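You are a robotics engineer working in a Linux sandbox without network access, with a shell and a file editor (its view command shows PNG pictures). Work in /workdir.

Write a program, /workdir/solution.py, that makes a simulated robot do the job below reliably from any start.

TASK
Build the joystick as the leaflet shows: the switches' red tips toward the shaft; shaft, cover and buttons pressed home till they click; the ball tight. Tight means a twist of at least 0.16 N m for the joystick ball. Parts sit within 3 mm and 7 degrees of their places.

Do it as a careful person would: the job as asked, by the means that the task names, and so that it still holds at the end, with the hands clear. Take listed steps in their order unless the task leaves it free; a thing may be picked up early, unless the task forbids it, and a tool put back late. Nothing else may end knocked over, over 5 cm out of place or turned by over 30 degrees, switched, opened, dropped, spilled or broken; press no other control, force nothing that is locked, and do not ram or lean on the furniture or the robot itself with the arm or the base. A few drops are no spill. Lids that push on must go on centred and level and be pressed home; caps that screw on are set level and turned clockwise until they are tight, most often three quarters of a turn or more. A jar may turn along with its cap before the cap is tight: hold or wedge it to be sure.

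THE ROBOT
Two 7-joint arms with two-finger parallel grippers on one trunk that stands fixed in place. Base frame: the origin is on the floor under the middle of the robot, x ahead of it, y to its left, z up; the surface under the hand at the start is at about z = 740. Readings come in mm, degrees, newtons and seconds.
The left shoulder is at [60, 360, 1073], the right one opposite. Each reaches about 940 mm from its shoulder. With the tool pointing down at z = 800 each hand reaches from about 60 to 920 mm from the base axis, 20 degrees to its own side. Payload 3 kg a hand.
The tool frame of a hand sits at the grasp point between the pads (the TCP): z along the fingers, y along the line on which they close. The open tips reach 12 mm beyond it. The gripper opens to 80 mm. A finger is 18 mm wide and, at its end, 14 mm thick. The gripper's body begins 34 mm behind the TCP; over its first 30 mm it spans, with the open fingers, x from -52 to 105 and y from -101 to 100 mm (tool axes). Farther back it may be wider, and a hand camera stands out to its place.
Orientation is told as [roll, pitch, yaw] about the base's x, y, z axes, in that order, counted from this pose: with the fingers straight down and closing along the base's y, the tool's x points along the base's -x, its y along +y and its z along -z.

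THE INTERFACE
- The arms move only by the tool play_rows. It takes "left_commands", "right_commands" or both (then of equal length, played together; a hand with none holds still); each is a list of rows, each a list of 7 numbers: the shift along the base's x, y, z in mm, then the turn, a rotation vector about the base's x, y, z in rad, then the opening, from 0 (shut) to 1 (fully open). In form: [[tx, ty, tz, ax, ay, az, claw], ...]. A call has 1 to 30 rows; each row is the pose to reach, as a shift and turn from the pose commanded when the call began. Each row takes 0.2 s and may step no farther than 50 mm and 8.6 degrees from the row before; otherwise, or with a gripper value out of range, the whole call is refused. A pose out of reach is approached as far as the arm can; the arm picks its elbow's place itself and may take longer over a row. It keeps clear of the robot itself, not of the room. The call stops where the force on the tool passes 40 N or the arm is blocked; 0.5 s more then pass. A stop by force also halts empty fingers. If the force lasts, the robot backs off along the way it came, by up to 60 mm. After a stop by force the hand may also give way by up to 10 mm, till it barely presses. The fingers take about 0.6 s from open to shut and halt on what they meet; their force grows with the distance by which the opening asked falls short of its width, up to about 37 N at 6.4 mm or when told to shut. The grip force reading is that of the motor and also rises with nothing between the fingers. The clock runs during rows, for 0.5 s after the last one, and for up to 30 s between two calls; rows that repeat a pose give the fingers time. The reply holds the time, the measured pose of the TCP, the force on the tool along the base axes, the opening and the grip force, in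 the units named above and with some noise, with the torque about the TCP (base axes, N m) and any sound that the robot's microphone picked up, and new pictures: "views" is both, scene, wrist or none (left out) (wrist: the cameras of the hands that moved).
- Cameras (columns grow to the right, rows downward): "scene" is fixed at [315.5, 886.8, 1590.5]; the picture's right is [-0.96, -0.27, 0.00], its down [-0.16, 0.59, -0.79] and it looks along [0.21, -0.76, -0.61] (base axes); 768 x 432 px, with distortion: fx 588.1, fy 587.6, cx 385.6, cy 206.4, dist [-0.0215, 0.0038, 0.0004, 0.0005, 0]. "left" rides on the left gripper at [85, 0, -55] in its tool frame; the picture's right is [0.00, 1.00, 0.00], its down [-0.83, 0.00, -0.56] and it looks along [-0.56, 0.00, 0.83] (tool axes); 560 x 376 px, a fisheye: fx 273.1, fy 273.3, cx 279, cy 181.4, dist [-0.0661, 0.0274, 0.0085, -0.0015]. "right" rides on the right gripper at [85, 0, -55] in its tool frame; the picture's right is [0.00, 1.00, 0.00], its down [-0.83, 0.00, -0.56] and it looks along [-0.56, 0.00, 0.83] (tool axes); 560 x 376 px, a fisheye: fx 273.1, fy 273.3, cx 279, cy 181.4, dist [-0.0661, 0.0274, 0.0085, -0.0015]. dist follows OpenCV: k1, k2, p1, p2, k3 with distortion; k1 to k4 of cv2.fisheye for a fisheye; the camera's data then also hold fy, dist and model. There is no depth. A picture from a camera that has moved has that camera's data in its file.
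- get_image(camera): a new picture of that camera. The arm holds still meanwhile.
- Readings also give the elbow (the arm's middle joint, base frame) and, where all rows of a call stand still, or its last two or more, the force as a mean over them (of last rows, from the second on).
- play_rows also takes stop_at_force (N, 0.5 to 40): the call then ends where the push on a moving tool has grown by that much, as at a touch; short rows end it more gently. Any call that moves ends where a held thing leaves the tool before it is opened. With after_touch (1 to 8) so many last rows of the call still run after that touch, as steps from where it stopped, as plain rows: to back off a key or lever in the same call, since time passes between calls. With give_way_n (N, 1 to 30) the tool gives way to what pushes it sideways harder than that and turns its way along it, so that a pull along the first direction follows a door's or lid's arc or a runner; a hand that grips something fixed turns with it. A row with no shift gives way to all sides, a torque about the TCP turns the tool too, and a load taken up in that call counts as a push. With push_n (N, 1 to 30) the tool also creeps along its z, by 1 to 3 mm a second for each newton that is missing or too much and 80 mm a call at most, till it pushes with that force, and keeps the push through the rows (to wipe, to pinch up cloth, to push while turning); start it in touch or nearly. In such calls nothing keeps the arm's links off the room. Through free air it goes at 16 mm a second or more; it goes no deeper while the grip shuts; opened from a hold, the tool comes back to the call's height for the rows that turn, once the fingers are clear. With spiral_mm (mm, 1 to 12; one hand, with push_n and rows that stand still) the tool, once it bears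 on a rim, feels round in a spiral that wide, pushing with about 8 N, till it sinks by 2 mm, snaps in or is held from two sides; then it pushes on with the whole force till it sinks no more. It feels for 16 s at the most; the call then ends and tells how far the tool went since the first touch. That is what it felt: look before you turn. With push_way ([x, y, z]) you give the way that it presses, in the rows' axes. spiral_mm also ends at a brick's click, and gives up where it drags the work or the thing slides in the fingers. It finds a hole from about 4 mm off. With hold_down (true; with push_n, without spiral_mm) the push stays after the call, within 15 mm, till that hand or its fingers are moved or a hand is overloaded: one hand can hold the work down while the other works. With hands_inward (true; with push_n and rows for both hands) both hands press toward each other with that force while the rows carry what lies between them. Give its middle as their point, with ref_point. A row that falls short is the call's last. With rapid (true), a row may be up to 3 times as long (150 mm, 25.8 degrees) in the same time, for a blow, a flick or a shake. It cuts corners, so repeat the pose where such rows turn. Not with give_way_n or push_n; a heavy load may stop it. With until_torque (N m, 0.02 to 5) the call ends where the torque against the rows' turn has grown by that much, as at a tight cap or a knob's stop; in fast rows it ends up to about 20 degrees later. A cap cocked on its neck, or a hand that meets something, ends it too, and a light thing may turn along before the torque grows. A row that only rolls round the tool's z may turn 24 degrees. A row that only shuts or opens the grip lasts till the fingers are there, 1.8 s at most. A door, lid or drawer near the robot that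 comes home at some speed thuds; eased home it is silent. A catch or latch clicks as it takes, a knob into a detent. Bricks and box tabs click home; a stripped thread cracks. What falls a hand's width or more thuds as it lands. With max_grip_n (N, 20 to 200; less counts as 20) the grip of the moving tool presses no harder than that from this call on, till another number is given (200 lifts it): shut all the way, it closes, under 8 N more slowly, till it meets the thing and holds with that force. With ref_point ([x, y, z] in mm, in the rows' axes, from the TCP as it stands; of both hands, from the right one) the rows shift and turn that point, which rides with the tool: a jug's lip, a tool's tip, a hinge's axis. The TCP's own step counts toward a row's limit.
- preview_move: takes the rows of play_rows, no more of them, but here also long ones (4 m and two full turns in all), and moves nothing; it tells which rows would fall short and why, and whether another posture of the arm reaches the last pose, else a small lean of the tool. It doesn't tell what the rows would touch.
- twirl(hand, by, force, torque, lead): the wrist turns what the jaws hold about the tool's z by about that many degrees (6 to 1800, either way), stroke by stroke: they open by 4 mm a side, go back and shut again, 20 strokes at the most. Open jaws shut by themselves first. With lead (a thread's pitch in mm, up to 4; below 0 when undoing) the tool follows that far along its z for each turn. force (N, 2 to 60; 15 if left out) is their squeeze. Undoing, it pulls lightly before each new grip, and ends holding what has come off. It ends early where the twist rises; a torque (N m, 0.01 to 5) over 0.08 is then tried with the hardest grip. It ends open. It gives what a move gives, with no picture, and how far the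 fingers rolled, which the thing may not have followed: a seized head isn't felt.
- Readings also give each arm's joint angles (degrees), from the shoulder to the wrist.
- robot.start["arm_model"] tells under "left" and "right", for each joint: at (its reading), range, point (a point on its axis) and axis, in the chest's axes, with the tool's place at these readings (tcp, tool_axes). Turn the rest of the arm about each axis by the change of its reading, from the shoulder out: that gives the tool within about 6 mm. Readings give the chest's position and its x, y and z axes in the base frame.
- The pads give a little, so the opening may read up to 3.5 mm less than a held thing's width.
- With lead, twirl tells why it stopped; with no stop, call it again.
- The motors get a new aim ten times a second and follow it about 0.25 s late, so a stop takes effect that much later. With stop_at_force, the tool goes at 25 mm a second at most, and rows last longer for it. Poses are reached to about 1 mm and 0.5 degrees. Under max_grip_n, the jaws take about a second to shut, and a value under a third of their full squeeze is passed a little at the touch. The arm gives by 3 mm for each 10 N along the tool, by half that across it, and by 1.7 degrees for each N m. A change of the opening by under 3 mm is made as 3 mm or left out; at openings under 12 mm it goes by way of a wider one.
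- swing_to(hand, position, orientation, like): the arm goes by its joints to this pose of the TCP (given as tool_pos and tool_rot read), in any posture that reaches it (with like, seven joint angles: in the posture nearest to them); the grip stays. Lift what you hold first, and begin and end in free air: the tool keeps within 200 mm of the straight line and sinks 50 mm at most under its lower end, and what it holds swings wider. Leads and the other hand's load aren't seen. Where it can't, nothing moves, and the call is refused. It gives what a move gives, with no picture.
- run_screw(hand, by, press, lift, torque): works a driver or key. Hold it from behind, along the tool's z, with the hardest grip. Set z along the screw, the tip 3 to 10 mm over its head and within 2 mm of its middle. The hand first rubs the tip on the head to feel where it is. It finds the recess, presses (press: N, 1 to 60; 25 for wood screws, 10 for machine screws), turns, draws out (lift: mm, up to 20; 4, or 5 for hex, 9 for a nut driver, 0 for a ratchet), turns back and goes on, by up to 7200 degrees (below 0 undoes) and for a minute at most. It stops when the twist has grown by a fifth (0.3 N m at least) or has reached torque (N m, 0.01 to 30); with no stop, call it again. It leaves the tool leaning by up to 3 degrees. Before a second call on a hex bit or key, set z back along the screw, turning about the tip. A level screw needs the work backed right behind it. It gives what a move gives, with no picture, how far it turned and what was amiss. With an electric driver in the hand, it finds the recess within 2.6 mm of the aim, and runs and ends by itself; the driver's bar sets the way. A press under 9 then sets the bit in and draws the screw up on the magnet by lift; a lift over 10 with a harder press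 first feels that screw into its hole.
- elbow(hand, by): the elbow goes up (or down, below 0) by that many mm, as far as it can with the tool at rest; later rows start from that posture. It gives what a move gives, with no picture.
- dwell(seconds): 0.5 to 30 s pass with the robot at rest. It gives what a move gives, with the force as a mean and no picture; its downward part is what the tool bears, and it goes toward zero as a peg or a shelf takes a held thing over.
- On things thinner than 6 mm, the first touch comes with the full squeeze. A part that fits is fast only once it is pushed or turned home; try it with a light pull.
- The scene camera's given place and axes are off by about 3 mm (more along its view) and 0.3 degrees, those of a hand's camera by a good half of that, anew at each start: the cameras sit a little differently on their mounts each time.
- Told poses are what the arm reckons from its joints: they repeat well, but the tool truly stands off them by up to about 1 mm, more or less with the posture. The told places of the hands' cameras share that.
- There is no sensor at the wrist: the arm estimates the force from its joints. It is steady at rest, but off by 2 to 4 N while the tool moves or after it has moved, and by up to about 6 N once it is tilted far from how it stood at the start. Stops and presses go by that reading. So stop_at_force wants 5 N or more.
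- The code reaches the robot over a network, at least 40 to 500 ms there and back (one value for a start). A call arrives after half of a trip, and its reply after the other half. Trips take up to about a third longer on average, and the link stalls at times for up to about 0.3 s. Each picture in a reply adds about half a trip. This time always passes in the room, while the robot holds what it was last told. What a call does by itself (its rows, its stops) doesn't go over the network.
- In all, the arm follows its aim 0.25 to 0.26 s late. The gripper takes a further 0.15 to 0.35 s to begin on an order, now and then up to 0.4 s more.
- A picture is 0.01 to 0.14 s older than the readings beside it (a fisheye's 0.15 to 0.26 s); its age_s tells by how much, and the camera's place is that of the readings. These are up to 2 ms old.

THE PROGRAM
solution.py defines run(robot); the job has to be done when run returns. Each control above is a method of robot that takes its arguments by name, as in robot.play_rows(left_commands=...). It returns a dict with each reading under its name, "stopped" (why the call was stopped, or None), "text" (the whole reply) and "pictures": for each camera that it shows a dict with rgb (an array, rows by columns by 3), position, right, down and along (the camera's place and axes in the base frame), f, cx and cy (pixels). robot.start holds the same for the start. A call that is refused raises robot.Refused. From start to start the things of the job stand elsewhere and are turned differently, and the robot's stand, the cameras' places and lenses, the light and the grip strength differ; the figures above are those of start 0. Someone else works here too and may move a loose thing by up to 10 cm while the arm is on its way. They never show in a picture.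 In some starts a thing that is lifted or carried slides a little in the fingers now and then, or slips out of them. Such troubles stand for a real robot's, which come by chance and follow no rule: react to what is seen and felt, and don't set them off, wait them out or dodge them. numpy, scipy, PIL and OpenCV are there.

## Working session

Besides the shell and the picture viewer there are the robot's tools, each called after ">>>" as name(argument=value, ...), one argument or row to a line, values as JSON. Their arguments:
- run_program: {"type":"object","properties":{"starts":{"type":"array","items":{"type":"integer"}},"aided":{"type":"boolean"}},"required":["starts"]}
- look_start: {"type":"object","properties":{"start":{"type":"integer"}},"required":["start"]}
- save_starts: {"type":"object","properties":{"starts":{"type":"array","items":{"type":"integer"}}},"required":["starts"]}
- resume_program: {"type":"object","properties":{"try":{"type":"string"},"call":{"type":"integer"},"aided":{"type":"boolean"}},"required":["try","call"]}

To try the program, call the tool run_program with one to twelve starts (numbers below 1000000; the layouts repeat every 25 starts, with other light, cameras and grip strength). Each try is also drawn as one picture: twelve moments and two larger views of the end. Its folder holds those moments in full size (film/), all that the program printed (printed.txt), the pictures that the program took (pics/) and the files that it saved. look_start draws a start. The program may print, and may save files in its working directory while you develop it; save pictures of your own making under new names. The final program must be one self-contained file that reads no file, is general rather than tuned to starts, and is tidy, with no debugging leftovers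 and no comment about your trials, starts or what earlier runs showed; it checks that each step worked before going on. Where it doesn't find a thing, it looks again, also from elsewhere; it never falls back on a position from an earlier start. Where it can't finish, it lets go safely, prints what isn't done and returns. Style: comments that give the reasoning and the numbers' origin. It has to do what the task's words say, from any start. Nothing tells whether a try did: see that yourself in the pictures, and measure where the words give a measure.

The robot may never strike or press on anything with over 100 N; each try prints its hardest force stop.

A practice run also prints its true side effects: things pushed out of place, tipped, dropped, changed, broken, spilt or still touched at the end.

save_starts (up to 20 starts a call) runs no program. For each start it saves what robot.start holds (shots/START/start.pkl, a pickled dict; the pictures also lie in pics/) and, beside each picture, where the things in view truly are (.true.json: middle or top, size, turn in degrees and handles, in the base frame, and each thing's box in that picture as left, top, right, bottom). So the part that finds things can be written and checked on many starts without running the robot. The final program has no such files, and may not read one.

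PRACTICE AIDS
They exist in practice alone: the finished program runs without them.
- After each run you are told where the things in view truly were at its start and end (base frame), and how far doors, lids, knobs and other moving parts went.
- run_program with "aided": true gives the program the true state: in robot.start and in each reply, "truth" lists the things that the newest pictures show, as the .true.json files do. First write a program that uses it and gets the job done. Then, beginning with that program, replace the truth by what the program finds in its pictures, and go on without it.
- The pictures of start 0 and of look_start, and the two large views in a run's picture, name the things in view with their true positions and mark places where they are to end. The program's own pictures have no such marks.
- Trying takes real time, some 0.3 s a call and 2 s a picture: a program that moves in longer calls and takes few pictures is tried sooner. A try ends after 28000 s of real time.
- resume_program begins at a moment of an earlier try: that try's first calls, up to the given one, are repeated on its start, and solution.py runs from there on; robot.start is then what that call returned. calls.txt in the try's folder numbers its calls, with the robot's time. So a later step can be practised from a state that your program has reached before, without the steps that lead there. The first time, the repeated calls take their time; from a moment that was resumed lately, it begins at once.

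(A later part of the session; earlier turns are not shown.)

```bash
cd /workdir; sed -n 1680,2191p solution.py
```

```text
        middle = (*bench.base.middle[:2], bench.table) + self.rng.uniform(-25, 25, 3) * elsewhere
        self.overview = views = [self.look_from(middle + place, lean) for place, lean in SURVEY]
        if refit(views, anchor, reaches=(2, 1.5)).score < SURE:
            for found in identify(views, [anchor.kind], anchor.pose.p[2])[:1]:
                bench.move_base(found.pose @ anchor.pose.inverse @ bench.base.pose)
        bench.things = bench.built
        kinds = [kind for kind in LOOSE_KINDS if bench.missing(kind)]
        bench.things = choose(identify(views, kinds, bench.table), bench.things)
        bench.map_clutter(views)

    def find_again(self, views, thing, reaches=(7, 5, 3, 2, 1.5)):
        """Fits a part close up, where it was last seen."""
        others = self.bench.near(thing, 150)
        seen = refit(views, thing, 0.5, reaches, others)
        if thing.fallen and seen.score < SURE:  # a round part may have rolled on
            shifts = lattice(range(-14, 15, 2), range(-14, 15, 2), [0])
            _, pose = best_shift(views[-1:], STRAYS[thing.kind].model, thing.pose, shifts)
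            rolled = refit(views[-1:], Thing(thing.kind, pose), 0.5, reaches, others)
            seen = rolled if rolled.score > seen.score + 0.1 else seen
        if seen.score < (SURE if self.bench.stands(thing) else LIKELY):
            raise Trouble(f'the {thing.kind.name} is no longer where it was', thing)
        thing.pose = seen.pose

    # ---- taking

    def pick(self, grasp):
        arm, thing, grip, bench = grasp.arm, grasp.thing, grasp.grip, self.bench
        bench.failed.append(grasp.tool)  # till the part is in the fingers
        views = [self.look_down(arm, grasp.tool, 75)]
        arm.set_opening(grip.opening)
        self.find_again(views, thing)
        self.travel(arm, grasp.tool.at_height(thing.top + 37))
        views.append(arm.look())
        self.find_again(views, thing, (4, 3, 2, 1.5))
        tool = grasp.tool
        for block in bench.loose(BLOCK) if bench.on_block(thing) else ():
            # The shaft's square foot is out of sight, but its hole is square with the block.
            self.find_again(views, block)
            thing.pose = upright(*thing.pose.p, block.pose.yaw)
        arm.move(tool.at_height(arm.aim.p[2]))
        if arm.lower(tool, step=4) and arm.tool.p[2] > tool.p[2] + 2:
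            raise Trouble(f'the fingers met something on their way to the {thing.kind.name}', thing)
        if thing.kind is WASHER and not bench.on_block(thing):
            arm.lower(tool + Z * -8, force=5, step=1)
        arm.set_opening(0)
        if abs(arm.width - grip.width) > 3:
            arm.set_opening(grip.opening)
            raise Trouble(f'the fingers did not close squarely on the {thing.kind.name}', thing)
        held = arm.tool.inverse @ thing.pose
        # Closing, the fingers draw the part to their middle and square its flats with themselves.
        if thing.kind.symmetry:
            held.R = grasp.hand.inverse.R
        held.p[1] = grasp.hand.inverse.p[1]
        arm.held = Thing(thing.kind, held)
        bench.failed.pop()
        bench.things.remove(thing)

    def let_go(self, arm, opening):
        """Opens the fingers and rises clear of the part, which is returned."""
        thing, arm.held = arm.load, None
        arm.set_opening(opening)
        self.bench.things.append(thing)
        arm.move(arm.aim + Z * max(thing.top + 25 - arm.aim.p[2], 15))
        return thing

    def put_down(self, arm, pose):
        """Sets the held part on the mat, and returns it."""
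        tool, opening = pose @ arm.held.pose.inverse, arm.width + 9
        self.travel(arm, tool + Z * 10)
        spare = (tool @ hand_skin(round(opening), 8))[:, 2].min() - self.bench.table
        arm.lower(tool + Z * -np.clip(spare - 0.7, 0, 4), force=6, step=2)
        thing = self.let_go(arm, opening)
        if pose.tilt < PINCHES.get(thing.kind, (0, 3))[1]:
            thing.pose = upright(*thing.pose.p[:2], rest_heights(thing.kind, self.bench.table)[0],
                                 thing.pose.yaw)
        return thing

    def put_back(self, arm):
        """Puts the held part on a free place, as it is tilted in the upright hand."""
        held, grip = arm.held, Grip(0, round(arm.width), 0)
        R = facing(0) @ held.pose.R if held.kind is BALL else np.eye(3)
        place = free_place(self.bench, arm, arm.load, held.pose, grip, self.right, R)
        if not place:
            raise Trouble(f'there is no room to put the {held.kind.name} down')
        return self.put_down(arm, place)

    def free_hand(self, arm):
        """Raises the hand clear of the parts, and puts down what it holds."""
        arm.move(arm.within_reach(arm.aim + Z * max(0, TABLE_GUESS + 150 - arm.aim.p[2])))
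        if arm.held:
            self.put_back(arm)
            self.free_hand(arm)

    def ways_to_take(self, thing, without=()):
        """All grasps of a part, if the things in `without` were gone: by its usual grip first."""
        obstacles = Obstacles(self.bench, [thing, *without])
        for grip in (GRIPS[thing.kind], *SPARE_GRIPS.get(thing.kind, [])):
            for arm in (self.right, self.left):
                ways = grasps(obstacles, arm, thing, grip)
                yield from islice((grasp for grasp in ways if grasp.confirmed()), 3)

    def fetch(self, thing):
        """Moves a part to where the right hand can take it properly, and sets it upright or nearer
        to that. Returns the part as it should then lie, or None if there is no way."""
        if thing.fallen:
            plans = (plan for arm in (self.right, self.left)
                     for plan in righting_plans(self.bench, arm, thing)[:20]
                     if arm.confirms(plan[0].tool))
        else:
            plans = ((grasp, np.eye(3), None) for grasp in self.ways_to_take(thing))
        for grasp, R, pinch in plans:
            place = free_place(self.bench, grasp.arm, thing, grasp.hand.inverse, grasp.grip,
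                               self.right, R, pinch)
            if place:
                self.pick(grasp)
                thing = self.put_down(grasp.arm, place)
                self.tuck_elbow()
                return thing
        return None

    def drag(self, thing):
        """Slides a part along with the finger tips on its top. Returns it, or None if it can't."""
        for arm in (self.right, self.left):
            if plan := drag_plan(self.bench, arm, thing):
                (tool, shift), before = plan, thing.pose
                self.find_again([self.look_down(arm, tool, 75)], thing)
                tool += thing.pose.p - before.p
                arm.set_opening(0)
                self.travel(arm, arm.within_reach(tool + Z * 20))
                arm.move(tool + Z * 6)
                arm.lower(tool + Z * -6, force=5, step=1.5)
                arm.push(arm.path(arm.aim, arm.aim + shift, 3), 5)
                arm.move(arm.aim + Z * 30)
                thing.pose += shift
                self.tuck_elbow()
                return thing
        return None

    def make_room(self, thing):
        """Moves a neighbour that keeps the fingers from a part. Returns whether it could."""
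        def can_take(*without):
            if thing.fallen:
                obstacles = Obstacles(self.bench, [thing, *without])
                return any(pinch_grasps(obstacles, self.right, thing))
            return any(self.ways_to_take(thing, without))

        if can_take():
            return False
        # The block would shed what stands on it, and the shaft hardly stands anywhere else.
        return any(can_take(other) and self.fetch(other) for other in self.bench.near(thing, 200)
                   if not other.seated and other.kind not in (BLOCK, SHAFT))

    def gather(self):
        """Small parts far behind the base can be reached only with the hand leaning over it, so
        they are brought nearer while the base is still flat. The tall ones go first."""
        for kind in (BALL, BUTTON, BUSH, SLEEVE, SWITCH):
            for thing in self.bench.loose(kind):
                tool = Pose(facing(0), thing.pose.p + Z * GRIPS[kind].height)
                if max(arm.spare_reach(tool) for arm in (self.left, self.right)) < 5:
                    self.fetch(thing)

    def choose_grasp(self, seat):
        """How the right hand is to take a part for the seat. It is fetched first if need be."""
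        for _ in range(4):
            things = self.bench.loose(seat.kind)
            if not things:
                raise Trouble(f'no loose {seat.kind.name} is to be seen')
            options = [direct_grasp(self.bench, self.right, thing, seat) for thing in things]
            if any(options):
                return max(filter(None, options), key=lambda grasp: grasp.merit)
            if not any(map(self.fetch, things)) and not any(map(self.make_room, things)):
                dragged = next(filter(None, map(self.drag, things)), None)
                if not dragged:
                    break
                self.set_right(self.examine_again(dragged))
        raise Trouble(f'there is no way to get at the {seat.kind.name}')

    # ---- parts that have fallen

    def examine(self, kind, place):
        """Looks from all sides at a place where a part may lie. Returns the part, or None."""
        bench = self.bench
        views = self.look_round(place, {COVER: 110, SHAFT: 80}.get(kind, 65))
        others = [t for t in bench.things if t is not bench.base and apart(t.middle, place) < 120]
        thing = Thing(kind, Pose(), 0.0)
        for patch in stray_places(views, bench, kind, place, 36, 1.5)[:2]:
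            if thing.score < SURE:
                thing = best_first([thing, recognise(views, kind, patch, others)])[0]
        if thing.score < (FAINT if bench.mat[bench.cells(place)] else LIKELY):
            self.vain.append(place)
            return None
        if kind is BALL:
            middle = ball_middle(thing.pose)
            thing.pose = ball_pose(middle, ball_axis(views, middle))
        elif kind in RINGS and thing.pose.tilt > 90:
            thing.pose = thing.pose.turned(thing.pose.R[:, 0], 180, thing.middle)
        if thing.pose.tilt < 6:
            rest = min(rest_heights(kind, bench.table), key=lambda z: abs(z - thing.pose.p[2]))
            z = rest if abs(rest - thing.pose.p[2]) < 3.5 else thing.pose.p[2]
            foot = thing.middle - turn(Z, thing.pose.yaw) @ kind.middle
            thing.pose = upright(*foot[:2], z, thing.pose.yaw)
        elif kind is not BALL:  # heights are the least sure, but nothing sinks into the table
            thing.pose += Z * max(0, bench.table - (thing.pose @ kind.skin)[:, 2].min())
        bench.things.append(thing)
        return thing

    def examine_again(self, expected):
        """Finds out how a part has come to rest that was turned over or dragged."""
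        self.bench.things.remove(expected)
        thing = self.examine(expected.kind, expected.pose @ expected.kind.spot[0])
        if not thing:
            raise Trouble(f'the {expected.kind.name} is not where it was put', expected, np.inf)
        if thing.kind is BALL and thing.pose.tilt < 1:  # its hole is out of sight
            thing.pose = ball_pose(ball_middle(thing.pose), expected.pose.R[:, 2])
        return thing

    def show_underside(self):
        """Pictures that the left camera takes of the underside of what the right hand holds."""
        left, right, views = self.left, self.right, []
        self.tuck_elbow()
        if not right.swing(SHOW, SHOWING):
            raise Trouble('the right hand can not be turned to the left camera')
        left.set_opening(WIDE)
        for pose in VIEWPOINTS:
            left.move(pose)
            views.append(left.look())
        left.move(left.parking)
        right.swing(REST, TUCKED)
        return views

    def check_ball(self, ball):
        """Picks up a ball that seems to stand, to look for its hole. Returns it as it then lies."""
        arm = self.right
        grasp = next((grasp for grasp in self.ways_to_take(ball) if grasp.arm is arm), None)
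        if not grasp:
            return self.fetch(ball) or ball
        self.pick(grasp)
        views = self.show_underside()
        shown = SHOW @ arm.held.pose
        middle = ball_middle(fit(views, BALL, shown, (4, 4, 4), (0, 0, 0)).pose)
        # A hole that shows neither from above nor from below is on the side away from the camera.
        axis = ball_axis(views, middle, SHOW.R @ -X)
        arm.held.pose = SHOW.inverse @ ball_pose(ball_middle(shown), axis)
        ball = self.put_back(arm)
        self.ball_fell = not self.bench.stands(ball)
        return ball

    def set_right(self, thing):
        """Stands a part on the mat again, in as many steps as that takes."""
        for _ in range(7):
            if not self.bench.stands(thing):
                moved = self.fetch(thing) or self.drag(thing)
                if moved:
                    thing = self.examine_again(moved)
                elif not self.make_room(thing):
                    break
            elif thing.kind is BALL and self.ball_fell:
                thing = self.check_ball(thing)
            else:
                return
        raise Trouble(f'the {thing.kind.name} can not be set upright', thing)

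    def find_strays(self, trouble):
        """Finds the parts that the survey has missed or that the trouble has left in doubt."""
        def vain_looks(place):
            return sum(apart(place, other) < 20 for other in self.vain)

        bench, suspect, known = self.bench, trouble.suspect, self.bench.things
        self.survey(elsewhere=True)
        near, doubtful = suspect.middle if suspect else bench.base.middle, []
        if suspect and suspect.kind in STRAYS:
            doubtful = [thing for thing in bench.loose(suspect.kind)
                        if apart(thing.middle, near) < trouble.radius and not bench.on_block(thing)
                        and not any(other is not suspect and other.kind is thing.kind
                                    and apart(other.middle, thing.middle) < 5 for other in known)]
            bench.things = [thing for thing in bench.things if thing not in doubtful]
        for kind in STRAYS:
            if bench.missing(kind):
                places = stray_places(self.overview, bench, kind, near, 400, 4)[:8]
                for place in sorted(places, key=vain_looks)[:3]:
                    if bench.missing(kind):
                        self.examine(kind, place)
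        bench.things += doubtful[:bench.missing(suspect.kind)] if doubtful else []
        bench.map_clutter(self.overview)

    def recover(self, trouble):
        """Frees the hands, finds out where everything is now, and stands up what has fallen."""
        bench = self.bench
        if trouble.suspect and trouble.suspect.kind is BALL and trouble.radius == np.inf:
            self.ball_fell = True
        self.free_hand(self.left)
        self.free_hand(self.right)
        self.tuck_elbow()
        self.find_strays(trouble)
        # A ring or a switch may have fallen right into its place.
        due = next(seat.kind for seat in SEATS if seat not in self.done)
        for seat, thing in product(SEATS, bench.loose(due)):
            step = thing.pose.step_to(bench.base.pose @ seat.pose)
            if (seat.kind is due and (due in RINGS or due is SWITCH) and seat not in self.done
                    and np.linalg.norm(step[:3]) < 2.5 and thing.pose.tilt < 1
                    and (due in RINGS or abs(step[5]) < np.radians(5))):
                thing.pose, thing.seated = bench.base.pose @ seat.pose, True
                self.done.append(seat)
        for thing in [thing for kind in STRAYS for thing in bench.loose(kind)]:
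            if thing in bench.things:
                self.set_right(thing)

    # ---- seating

    def track_base(self, views):
        """Fits the base again, or the cover once that is on: a touch may have shifted it."""
        bench, anchor = self.bench, self.bench.anchor
        others = [thing for thing in bench.built if thing not in (anchor, bench.base)]
        seen = refit(views, anchor, 0.3, (6, 4, 3, 2, 1.5), others)
        if seen.score < LIKELY:
            raise Trouble('the base is no longer where it was')
        bench.move_base(seen.pose @ anchor.pose.inverse @ bench.base.pose)

    def check_shaft(self, view):
        """The pads hold the rod along one line, and it can swing about that. Swung far, it would
        come down on the switches."""
        arm = self.right
        seen = fit([view], SHAFT, arm.load.pose, (2, 0.5, 4), (0, 4, 0), (6, 4, 3, 2, 1.5),
                   axes=arm.tool.R)
        if seen.score < SURE:
            raise Trouble('the shaft has shifted in the fingers')

    def feel_in(self, seat, home):
        """Lowers the part into its seat, where the hand is at `home`. Returns whether it's in."""
        arm, aim, inside = self.right, home, seat.inside

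        def touch(pose, rise):
            if rise:
                arm.move(Pose(pose.R, arm.aim.p).at_height(arm.tool.p[2] + rise))
            arm.move(pose.at_height(arm.aim.p[2]))
            arm.lower(pose + Z * -3, step=2)
            if seat.clicks and arm.tool.p[2] < home.p[2] - 1.8:  # it can't be home before its click
                raise Trouble(f'the {seat.name} meets nothing where it should')
            return arm.tool.p[2] - home.p[2]

        for attempt in range(4):
            if touch(aim, 6 * bool(attempt)) < inside:
                return True
            # The hand lands up to 1 mm off its aim, which is more than the play of the fits.
            aim = aim + -0.7 * (arm.tool.p - home.p) * (1, 1, 0)
            if attempt == 0 and seat.ledge:
                # A part that has slid down in the fingers stops high even in its seat. A touch
                # that is surely on the ledge tells how far it has slid.
                inside += max(touch(home + 3 * home.R[:, 1], seat.ledge + 2.5) - seat.ledge, 0)
        if seat.kind is SHAFT:
            return self.turn_in(home, home.p[2] + inside)
        arm.push([arm.aim] * 3, 10, spiral_mm=2.5)
        arm.aim = arm.tool
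        arm.lower(arm.aim.at_height(home.p[2] - 3), step=2)
        return arm.tool.p[2] < home.p[2] + inside

    def turn_in(self, home, level):
        """Unless the shaft comes from the block, its square foot may stand any way round. Turned
        under a light push, it sinks in within a quarter turn. Returns whether it did."""
        arm = self.right
        way = -Z if arm.wrist_roll(home) > 0 else Z
        for angle in range(3, 97, 3):
            pose = home.turned(way, angle, self.bench.base.pose.p)
            arm.push([pose.at_height(arm.aim.p[2])] * 2, 6)
            if arm.tool.p[2] < level:
                return True
        return False

    def click_home(self, seat, clicks):
        """Presses till a click is heard. The fits give at about 25 N; a call stops at 40."""
        arm = self.right
        for force in (28, 37, 37):
            arm.press(force)
            if arm.clicks > clicks:
                return
            # A part that is wedged askew straightens itself when the fingers let go of it.
            arm.set_opening(release_opening(GRIPS[seat.kind]))
            arm.set_opening(0)
        raise Trouble(f'the {seat.name} does not click')

    def screw_on(self):
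        """Turns the ball till it is tight. The thread takes just under six turns."""
        arm, caught = self.right, False
        for squeeze in (20, 20, 20, 40, 40, 40):
            arm.note(self.robot.twirl(hand=arm.side, by=720, force=squeeze, torque=BALL_TORQUE,
                                      lead=1.0))
            arm.aim, arm.opening, stopped = arm.tool, arm.width, arm.reply['stopped']
            arm.set_opening(0)  # this also tells if the ball has fallen off
            if stopped:
                caught = True
                if self.twist_held() >= TIGHT:
                    return
        if caught:  # lifting the ball would lift the joystick
            self.let_go(arm, release_opening(GRIPS[BALL]))
            raise Stuck('the ball does not get tight')
        self.ball_fell = True  # its hole may not be where it was taken to be
        raise Trouble('the ball does not take the thread')

    def twist_held(self):
        """Twists the ball a little at a time, as far as the pads hold or up to BALL_TORQUE.
        Pushing down keeps the base from turning along. The twist is how much the reading, which
        is steady at rest, falls when the fingers open."""
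        arm = self.right

        def reading():
            arm.settle()
            return arm.reply['right_moment'][2]

        arm.push([arm.aim] * 3, 10)
        slack = reading()
        for _ in range(6):
            arm.push([arm.aim.turned(-Z, 2, arm.aim.p)] * 2, 10)
            if (twisted := reading()) > slack + BALL_TORQUE:
                break
        arm.set_opening(release_opening(GRIPS[BALL]))
        return twisted - reading()

    def is_in_place(self, thing, views):
        """Whether the views show the part in its seat, to within the 3 mm that the task allows."""
        self.track_base(views)
        others = [other for other in self.bench.built if other is not thing]
        seen = refit(views, thing, others=others)
        return seen.score > LIKELY and apart(seen.pose.p, thing.pose.p) < 2.5

    def insert(self, seat):
        """Takes a part, puts it into its seat, makes it fast, and checks it."""
        arm, bench = self.right, self.bench
        if seat in self.done:
            return
        self.tuck_elbow()
        grasp = self.choose_grasp(seat)

        def tool(height):
            held = arm.held.pose if arm.held else grasp.hand.inverse
            return bench.base.pose @ seat.pose @ upright(z=height, yaw=grasp.turn) @ held.inverse

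        # Seen from the posture in which the part will go in, the arm's own faults cancel out.
        views = [self.look_down(arm, tool(0), 60)]
        self.track_base(views)
        self.pick(grasp)
        clicks = arm.clicks
        for _ in range(3):
            self.travel(arm, tool(seat.entry + 10))
            views.append(arm.look())
            self.track_base(views)
            if seat.kind is SHAFT:
                self.check_shaft(views[-1])
            if self.feel_in(seat, tool(0)):
                break
            arm.move(arm.aim.at_height(tool(seat.entry + 10).p[2]))
            views = [self.look_down(arm, tool(seat.entry), 35)]
            self.track_base(views)
        else:
            raise Trouble(f'the {seat.name} does not go in')
        if seat.clicks:
            self.click_home(seat, clicks)
        if seat.kind is BALL:
            self.screw_on()
        home = Pose(arm.aim.R, tool(0).p)
        thing = self.let_go(arm, release_opening(GRIPS[seat.kind]))
        thing.pose, thing.seated = bench.base.pose @ seat.pose, True
        self.done.append(seat)
        # The click or the twist vouches for the parts that are fast. The others only lie there.
        if not (seat.clicks or seat.kind is BALL
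                or self.is_in_place(thing, [self.look_down(arm, home, 70)])
                or self.is_in_place(thing, self.look_round(thing.middle))):
            self.done.remove(seat)
            thing.seated = False
            raise Trouble(f'the {seat.name} is not in its place', thing)

    # ---- the whole

    def persist(self, name, step, *arguments):
        """Does a step, and after any trouble sorts things out and tries it anew."""
        last = None
        for _ in range(10):
            try:
                if last and self.bench:
                    self.recover(last)
                return step(*arguments)
            except Trouble as trouble:
                print(f'{name}: {trouble}')
                last = trouble
        raise Stuck(str(last))

    def build(self):
        self.persist('survey', self.set_up)
        self.persist('far parts', self.gather)
        for seat in SEATS:
            self.persist(seat.name, self.insert, seat)

    def stand_down(self):
        """Leaves nothing in the fingers, and both hands clear of the work."""
        for arm in (self.left, self.right):
            try:
                self.free_hand(arm)
            except Trouble:
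                if arm.held:  # there is no free place for the part: it is set down where it is
                    arm.lower(arm.aim.at_height(self.bench.table))
                    self.let_go(arm, WIDE)


def run(robot):
    job = Job(robot)
    try:
        job.build()
        print('The joystick is built.')
    except Stuck as reason:
        print(f'Stopped, as {reason}. Not done:',
              ', '.join(seat.name for seat in SEATS if seat not in job.done))
    finally:
        job.stand_down()
```

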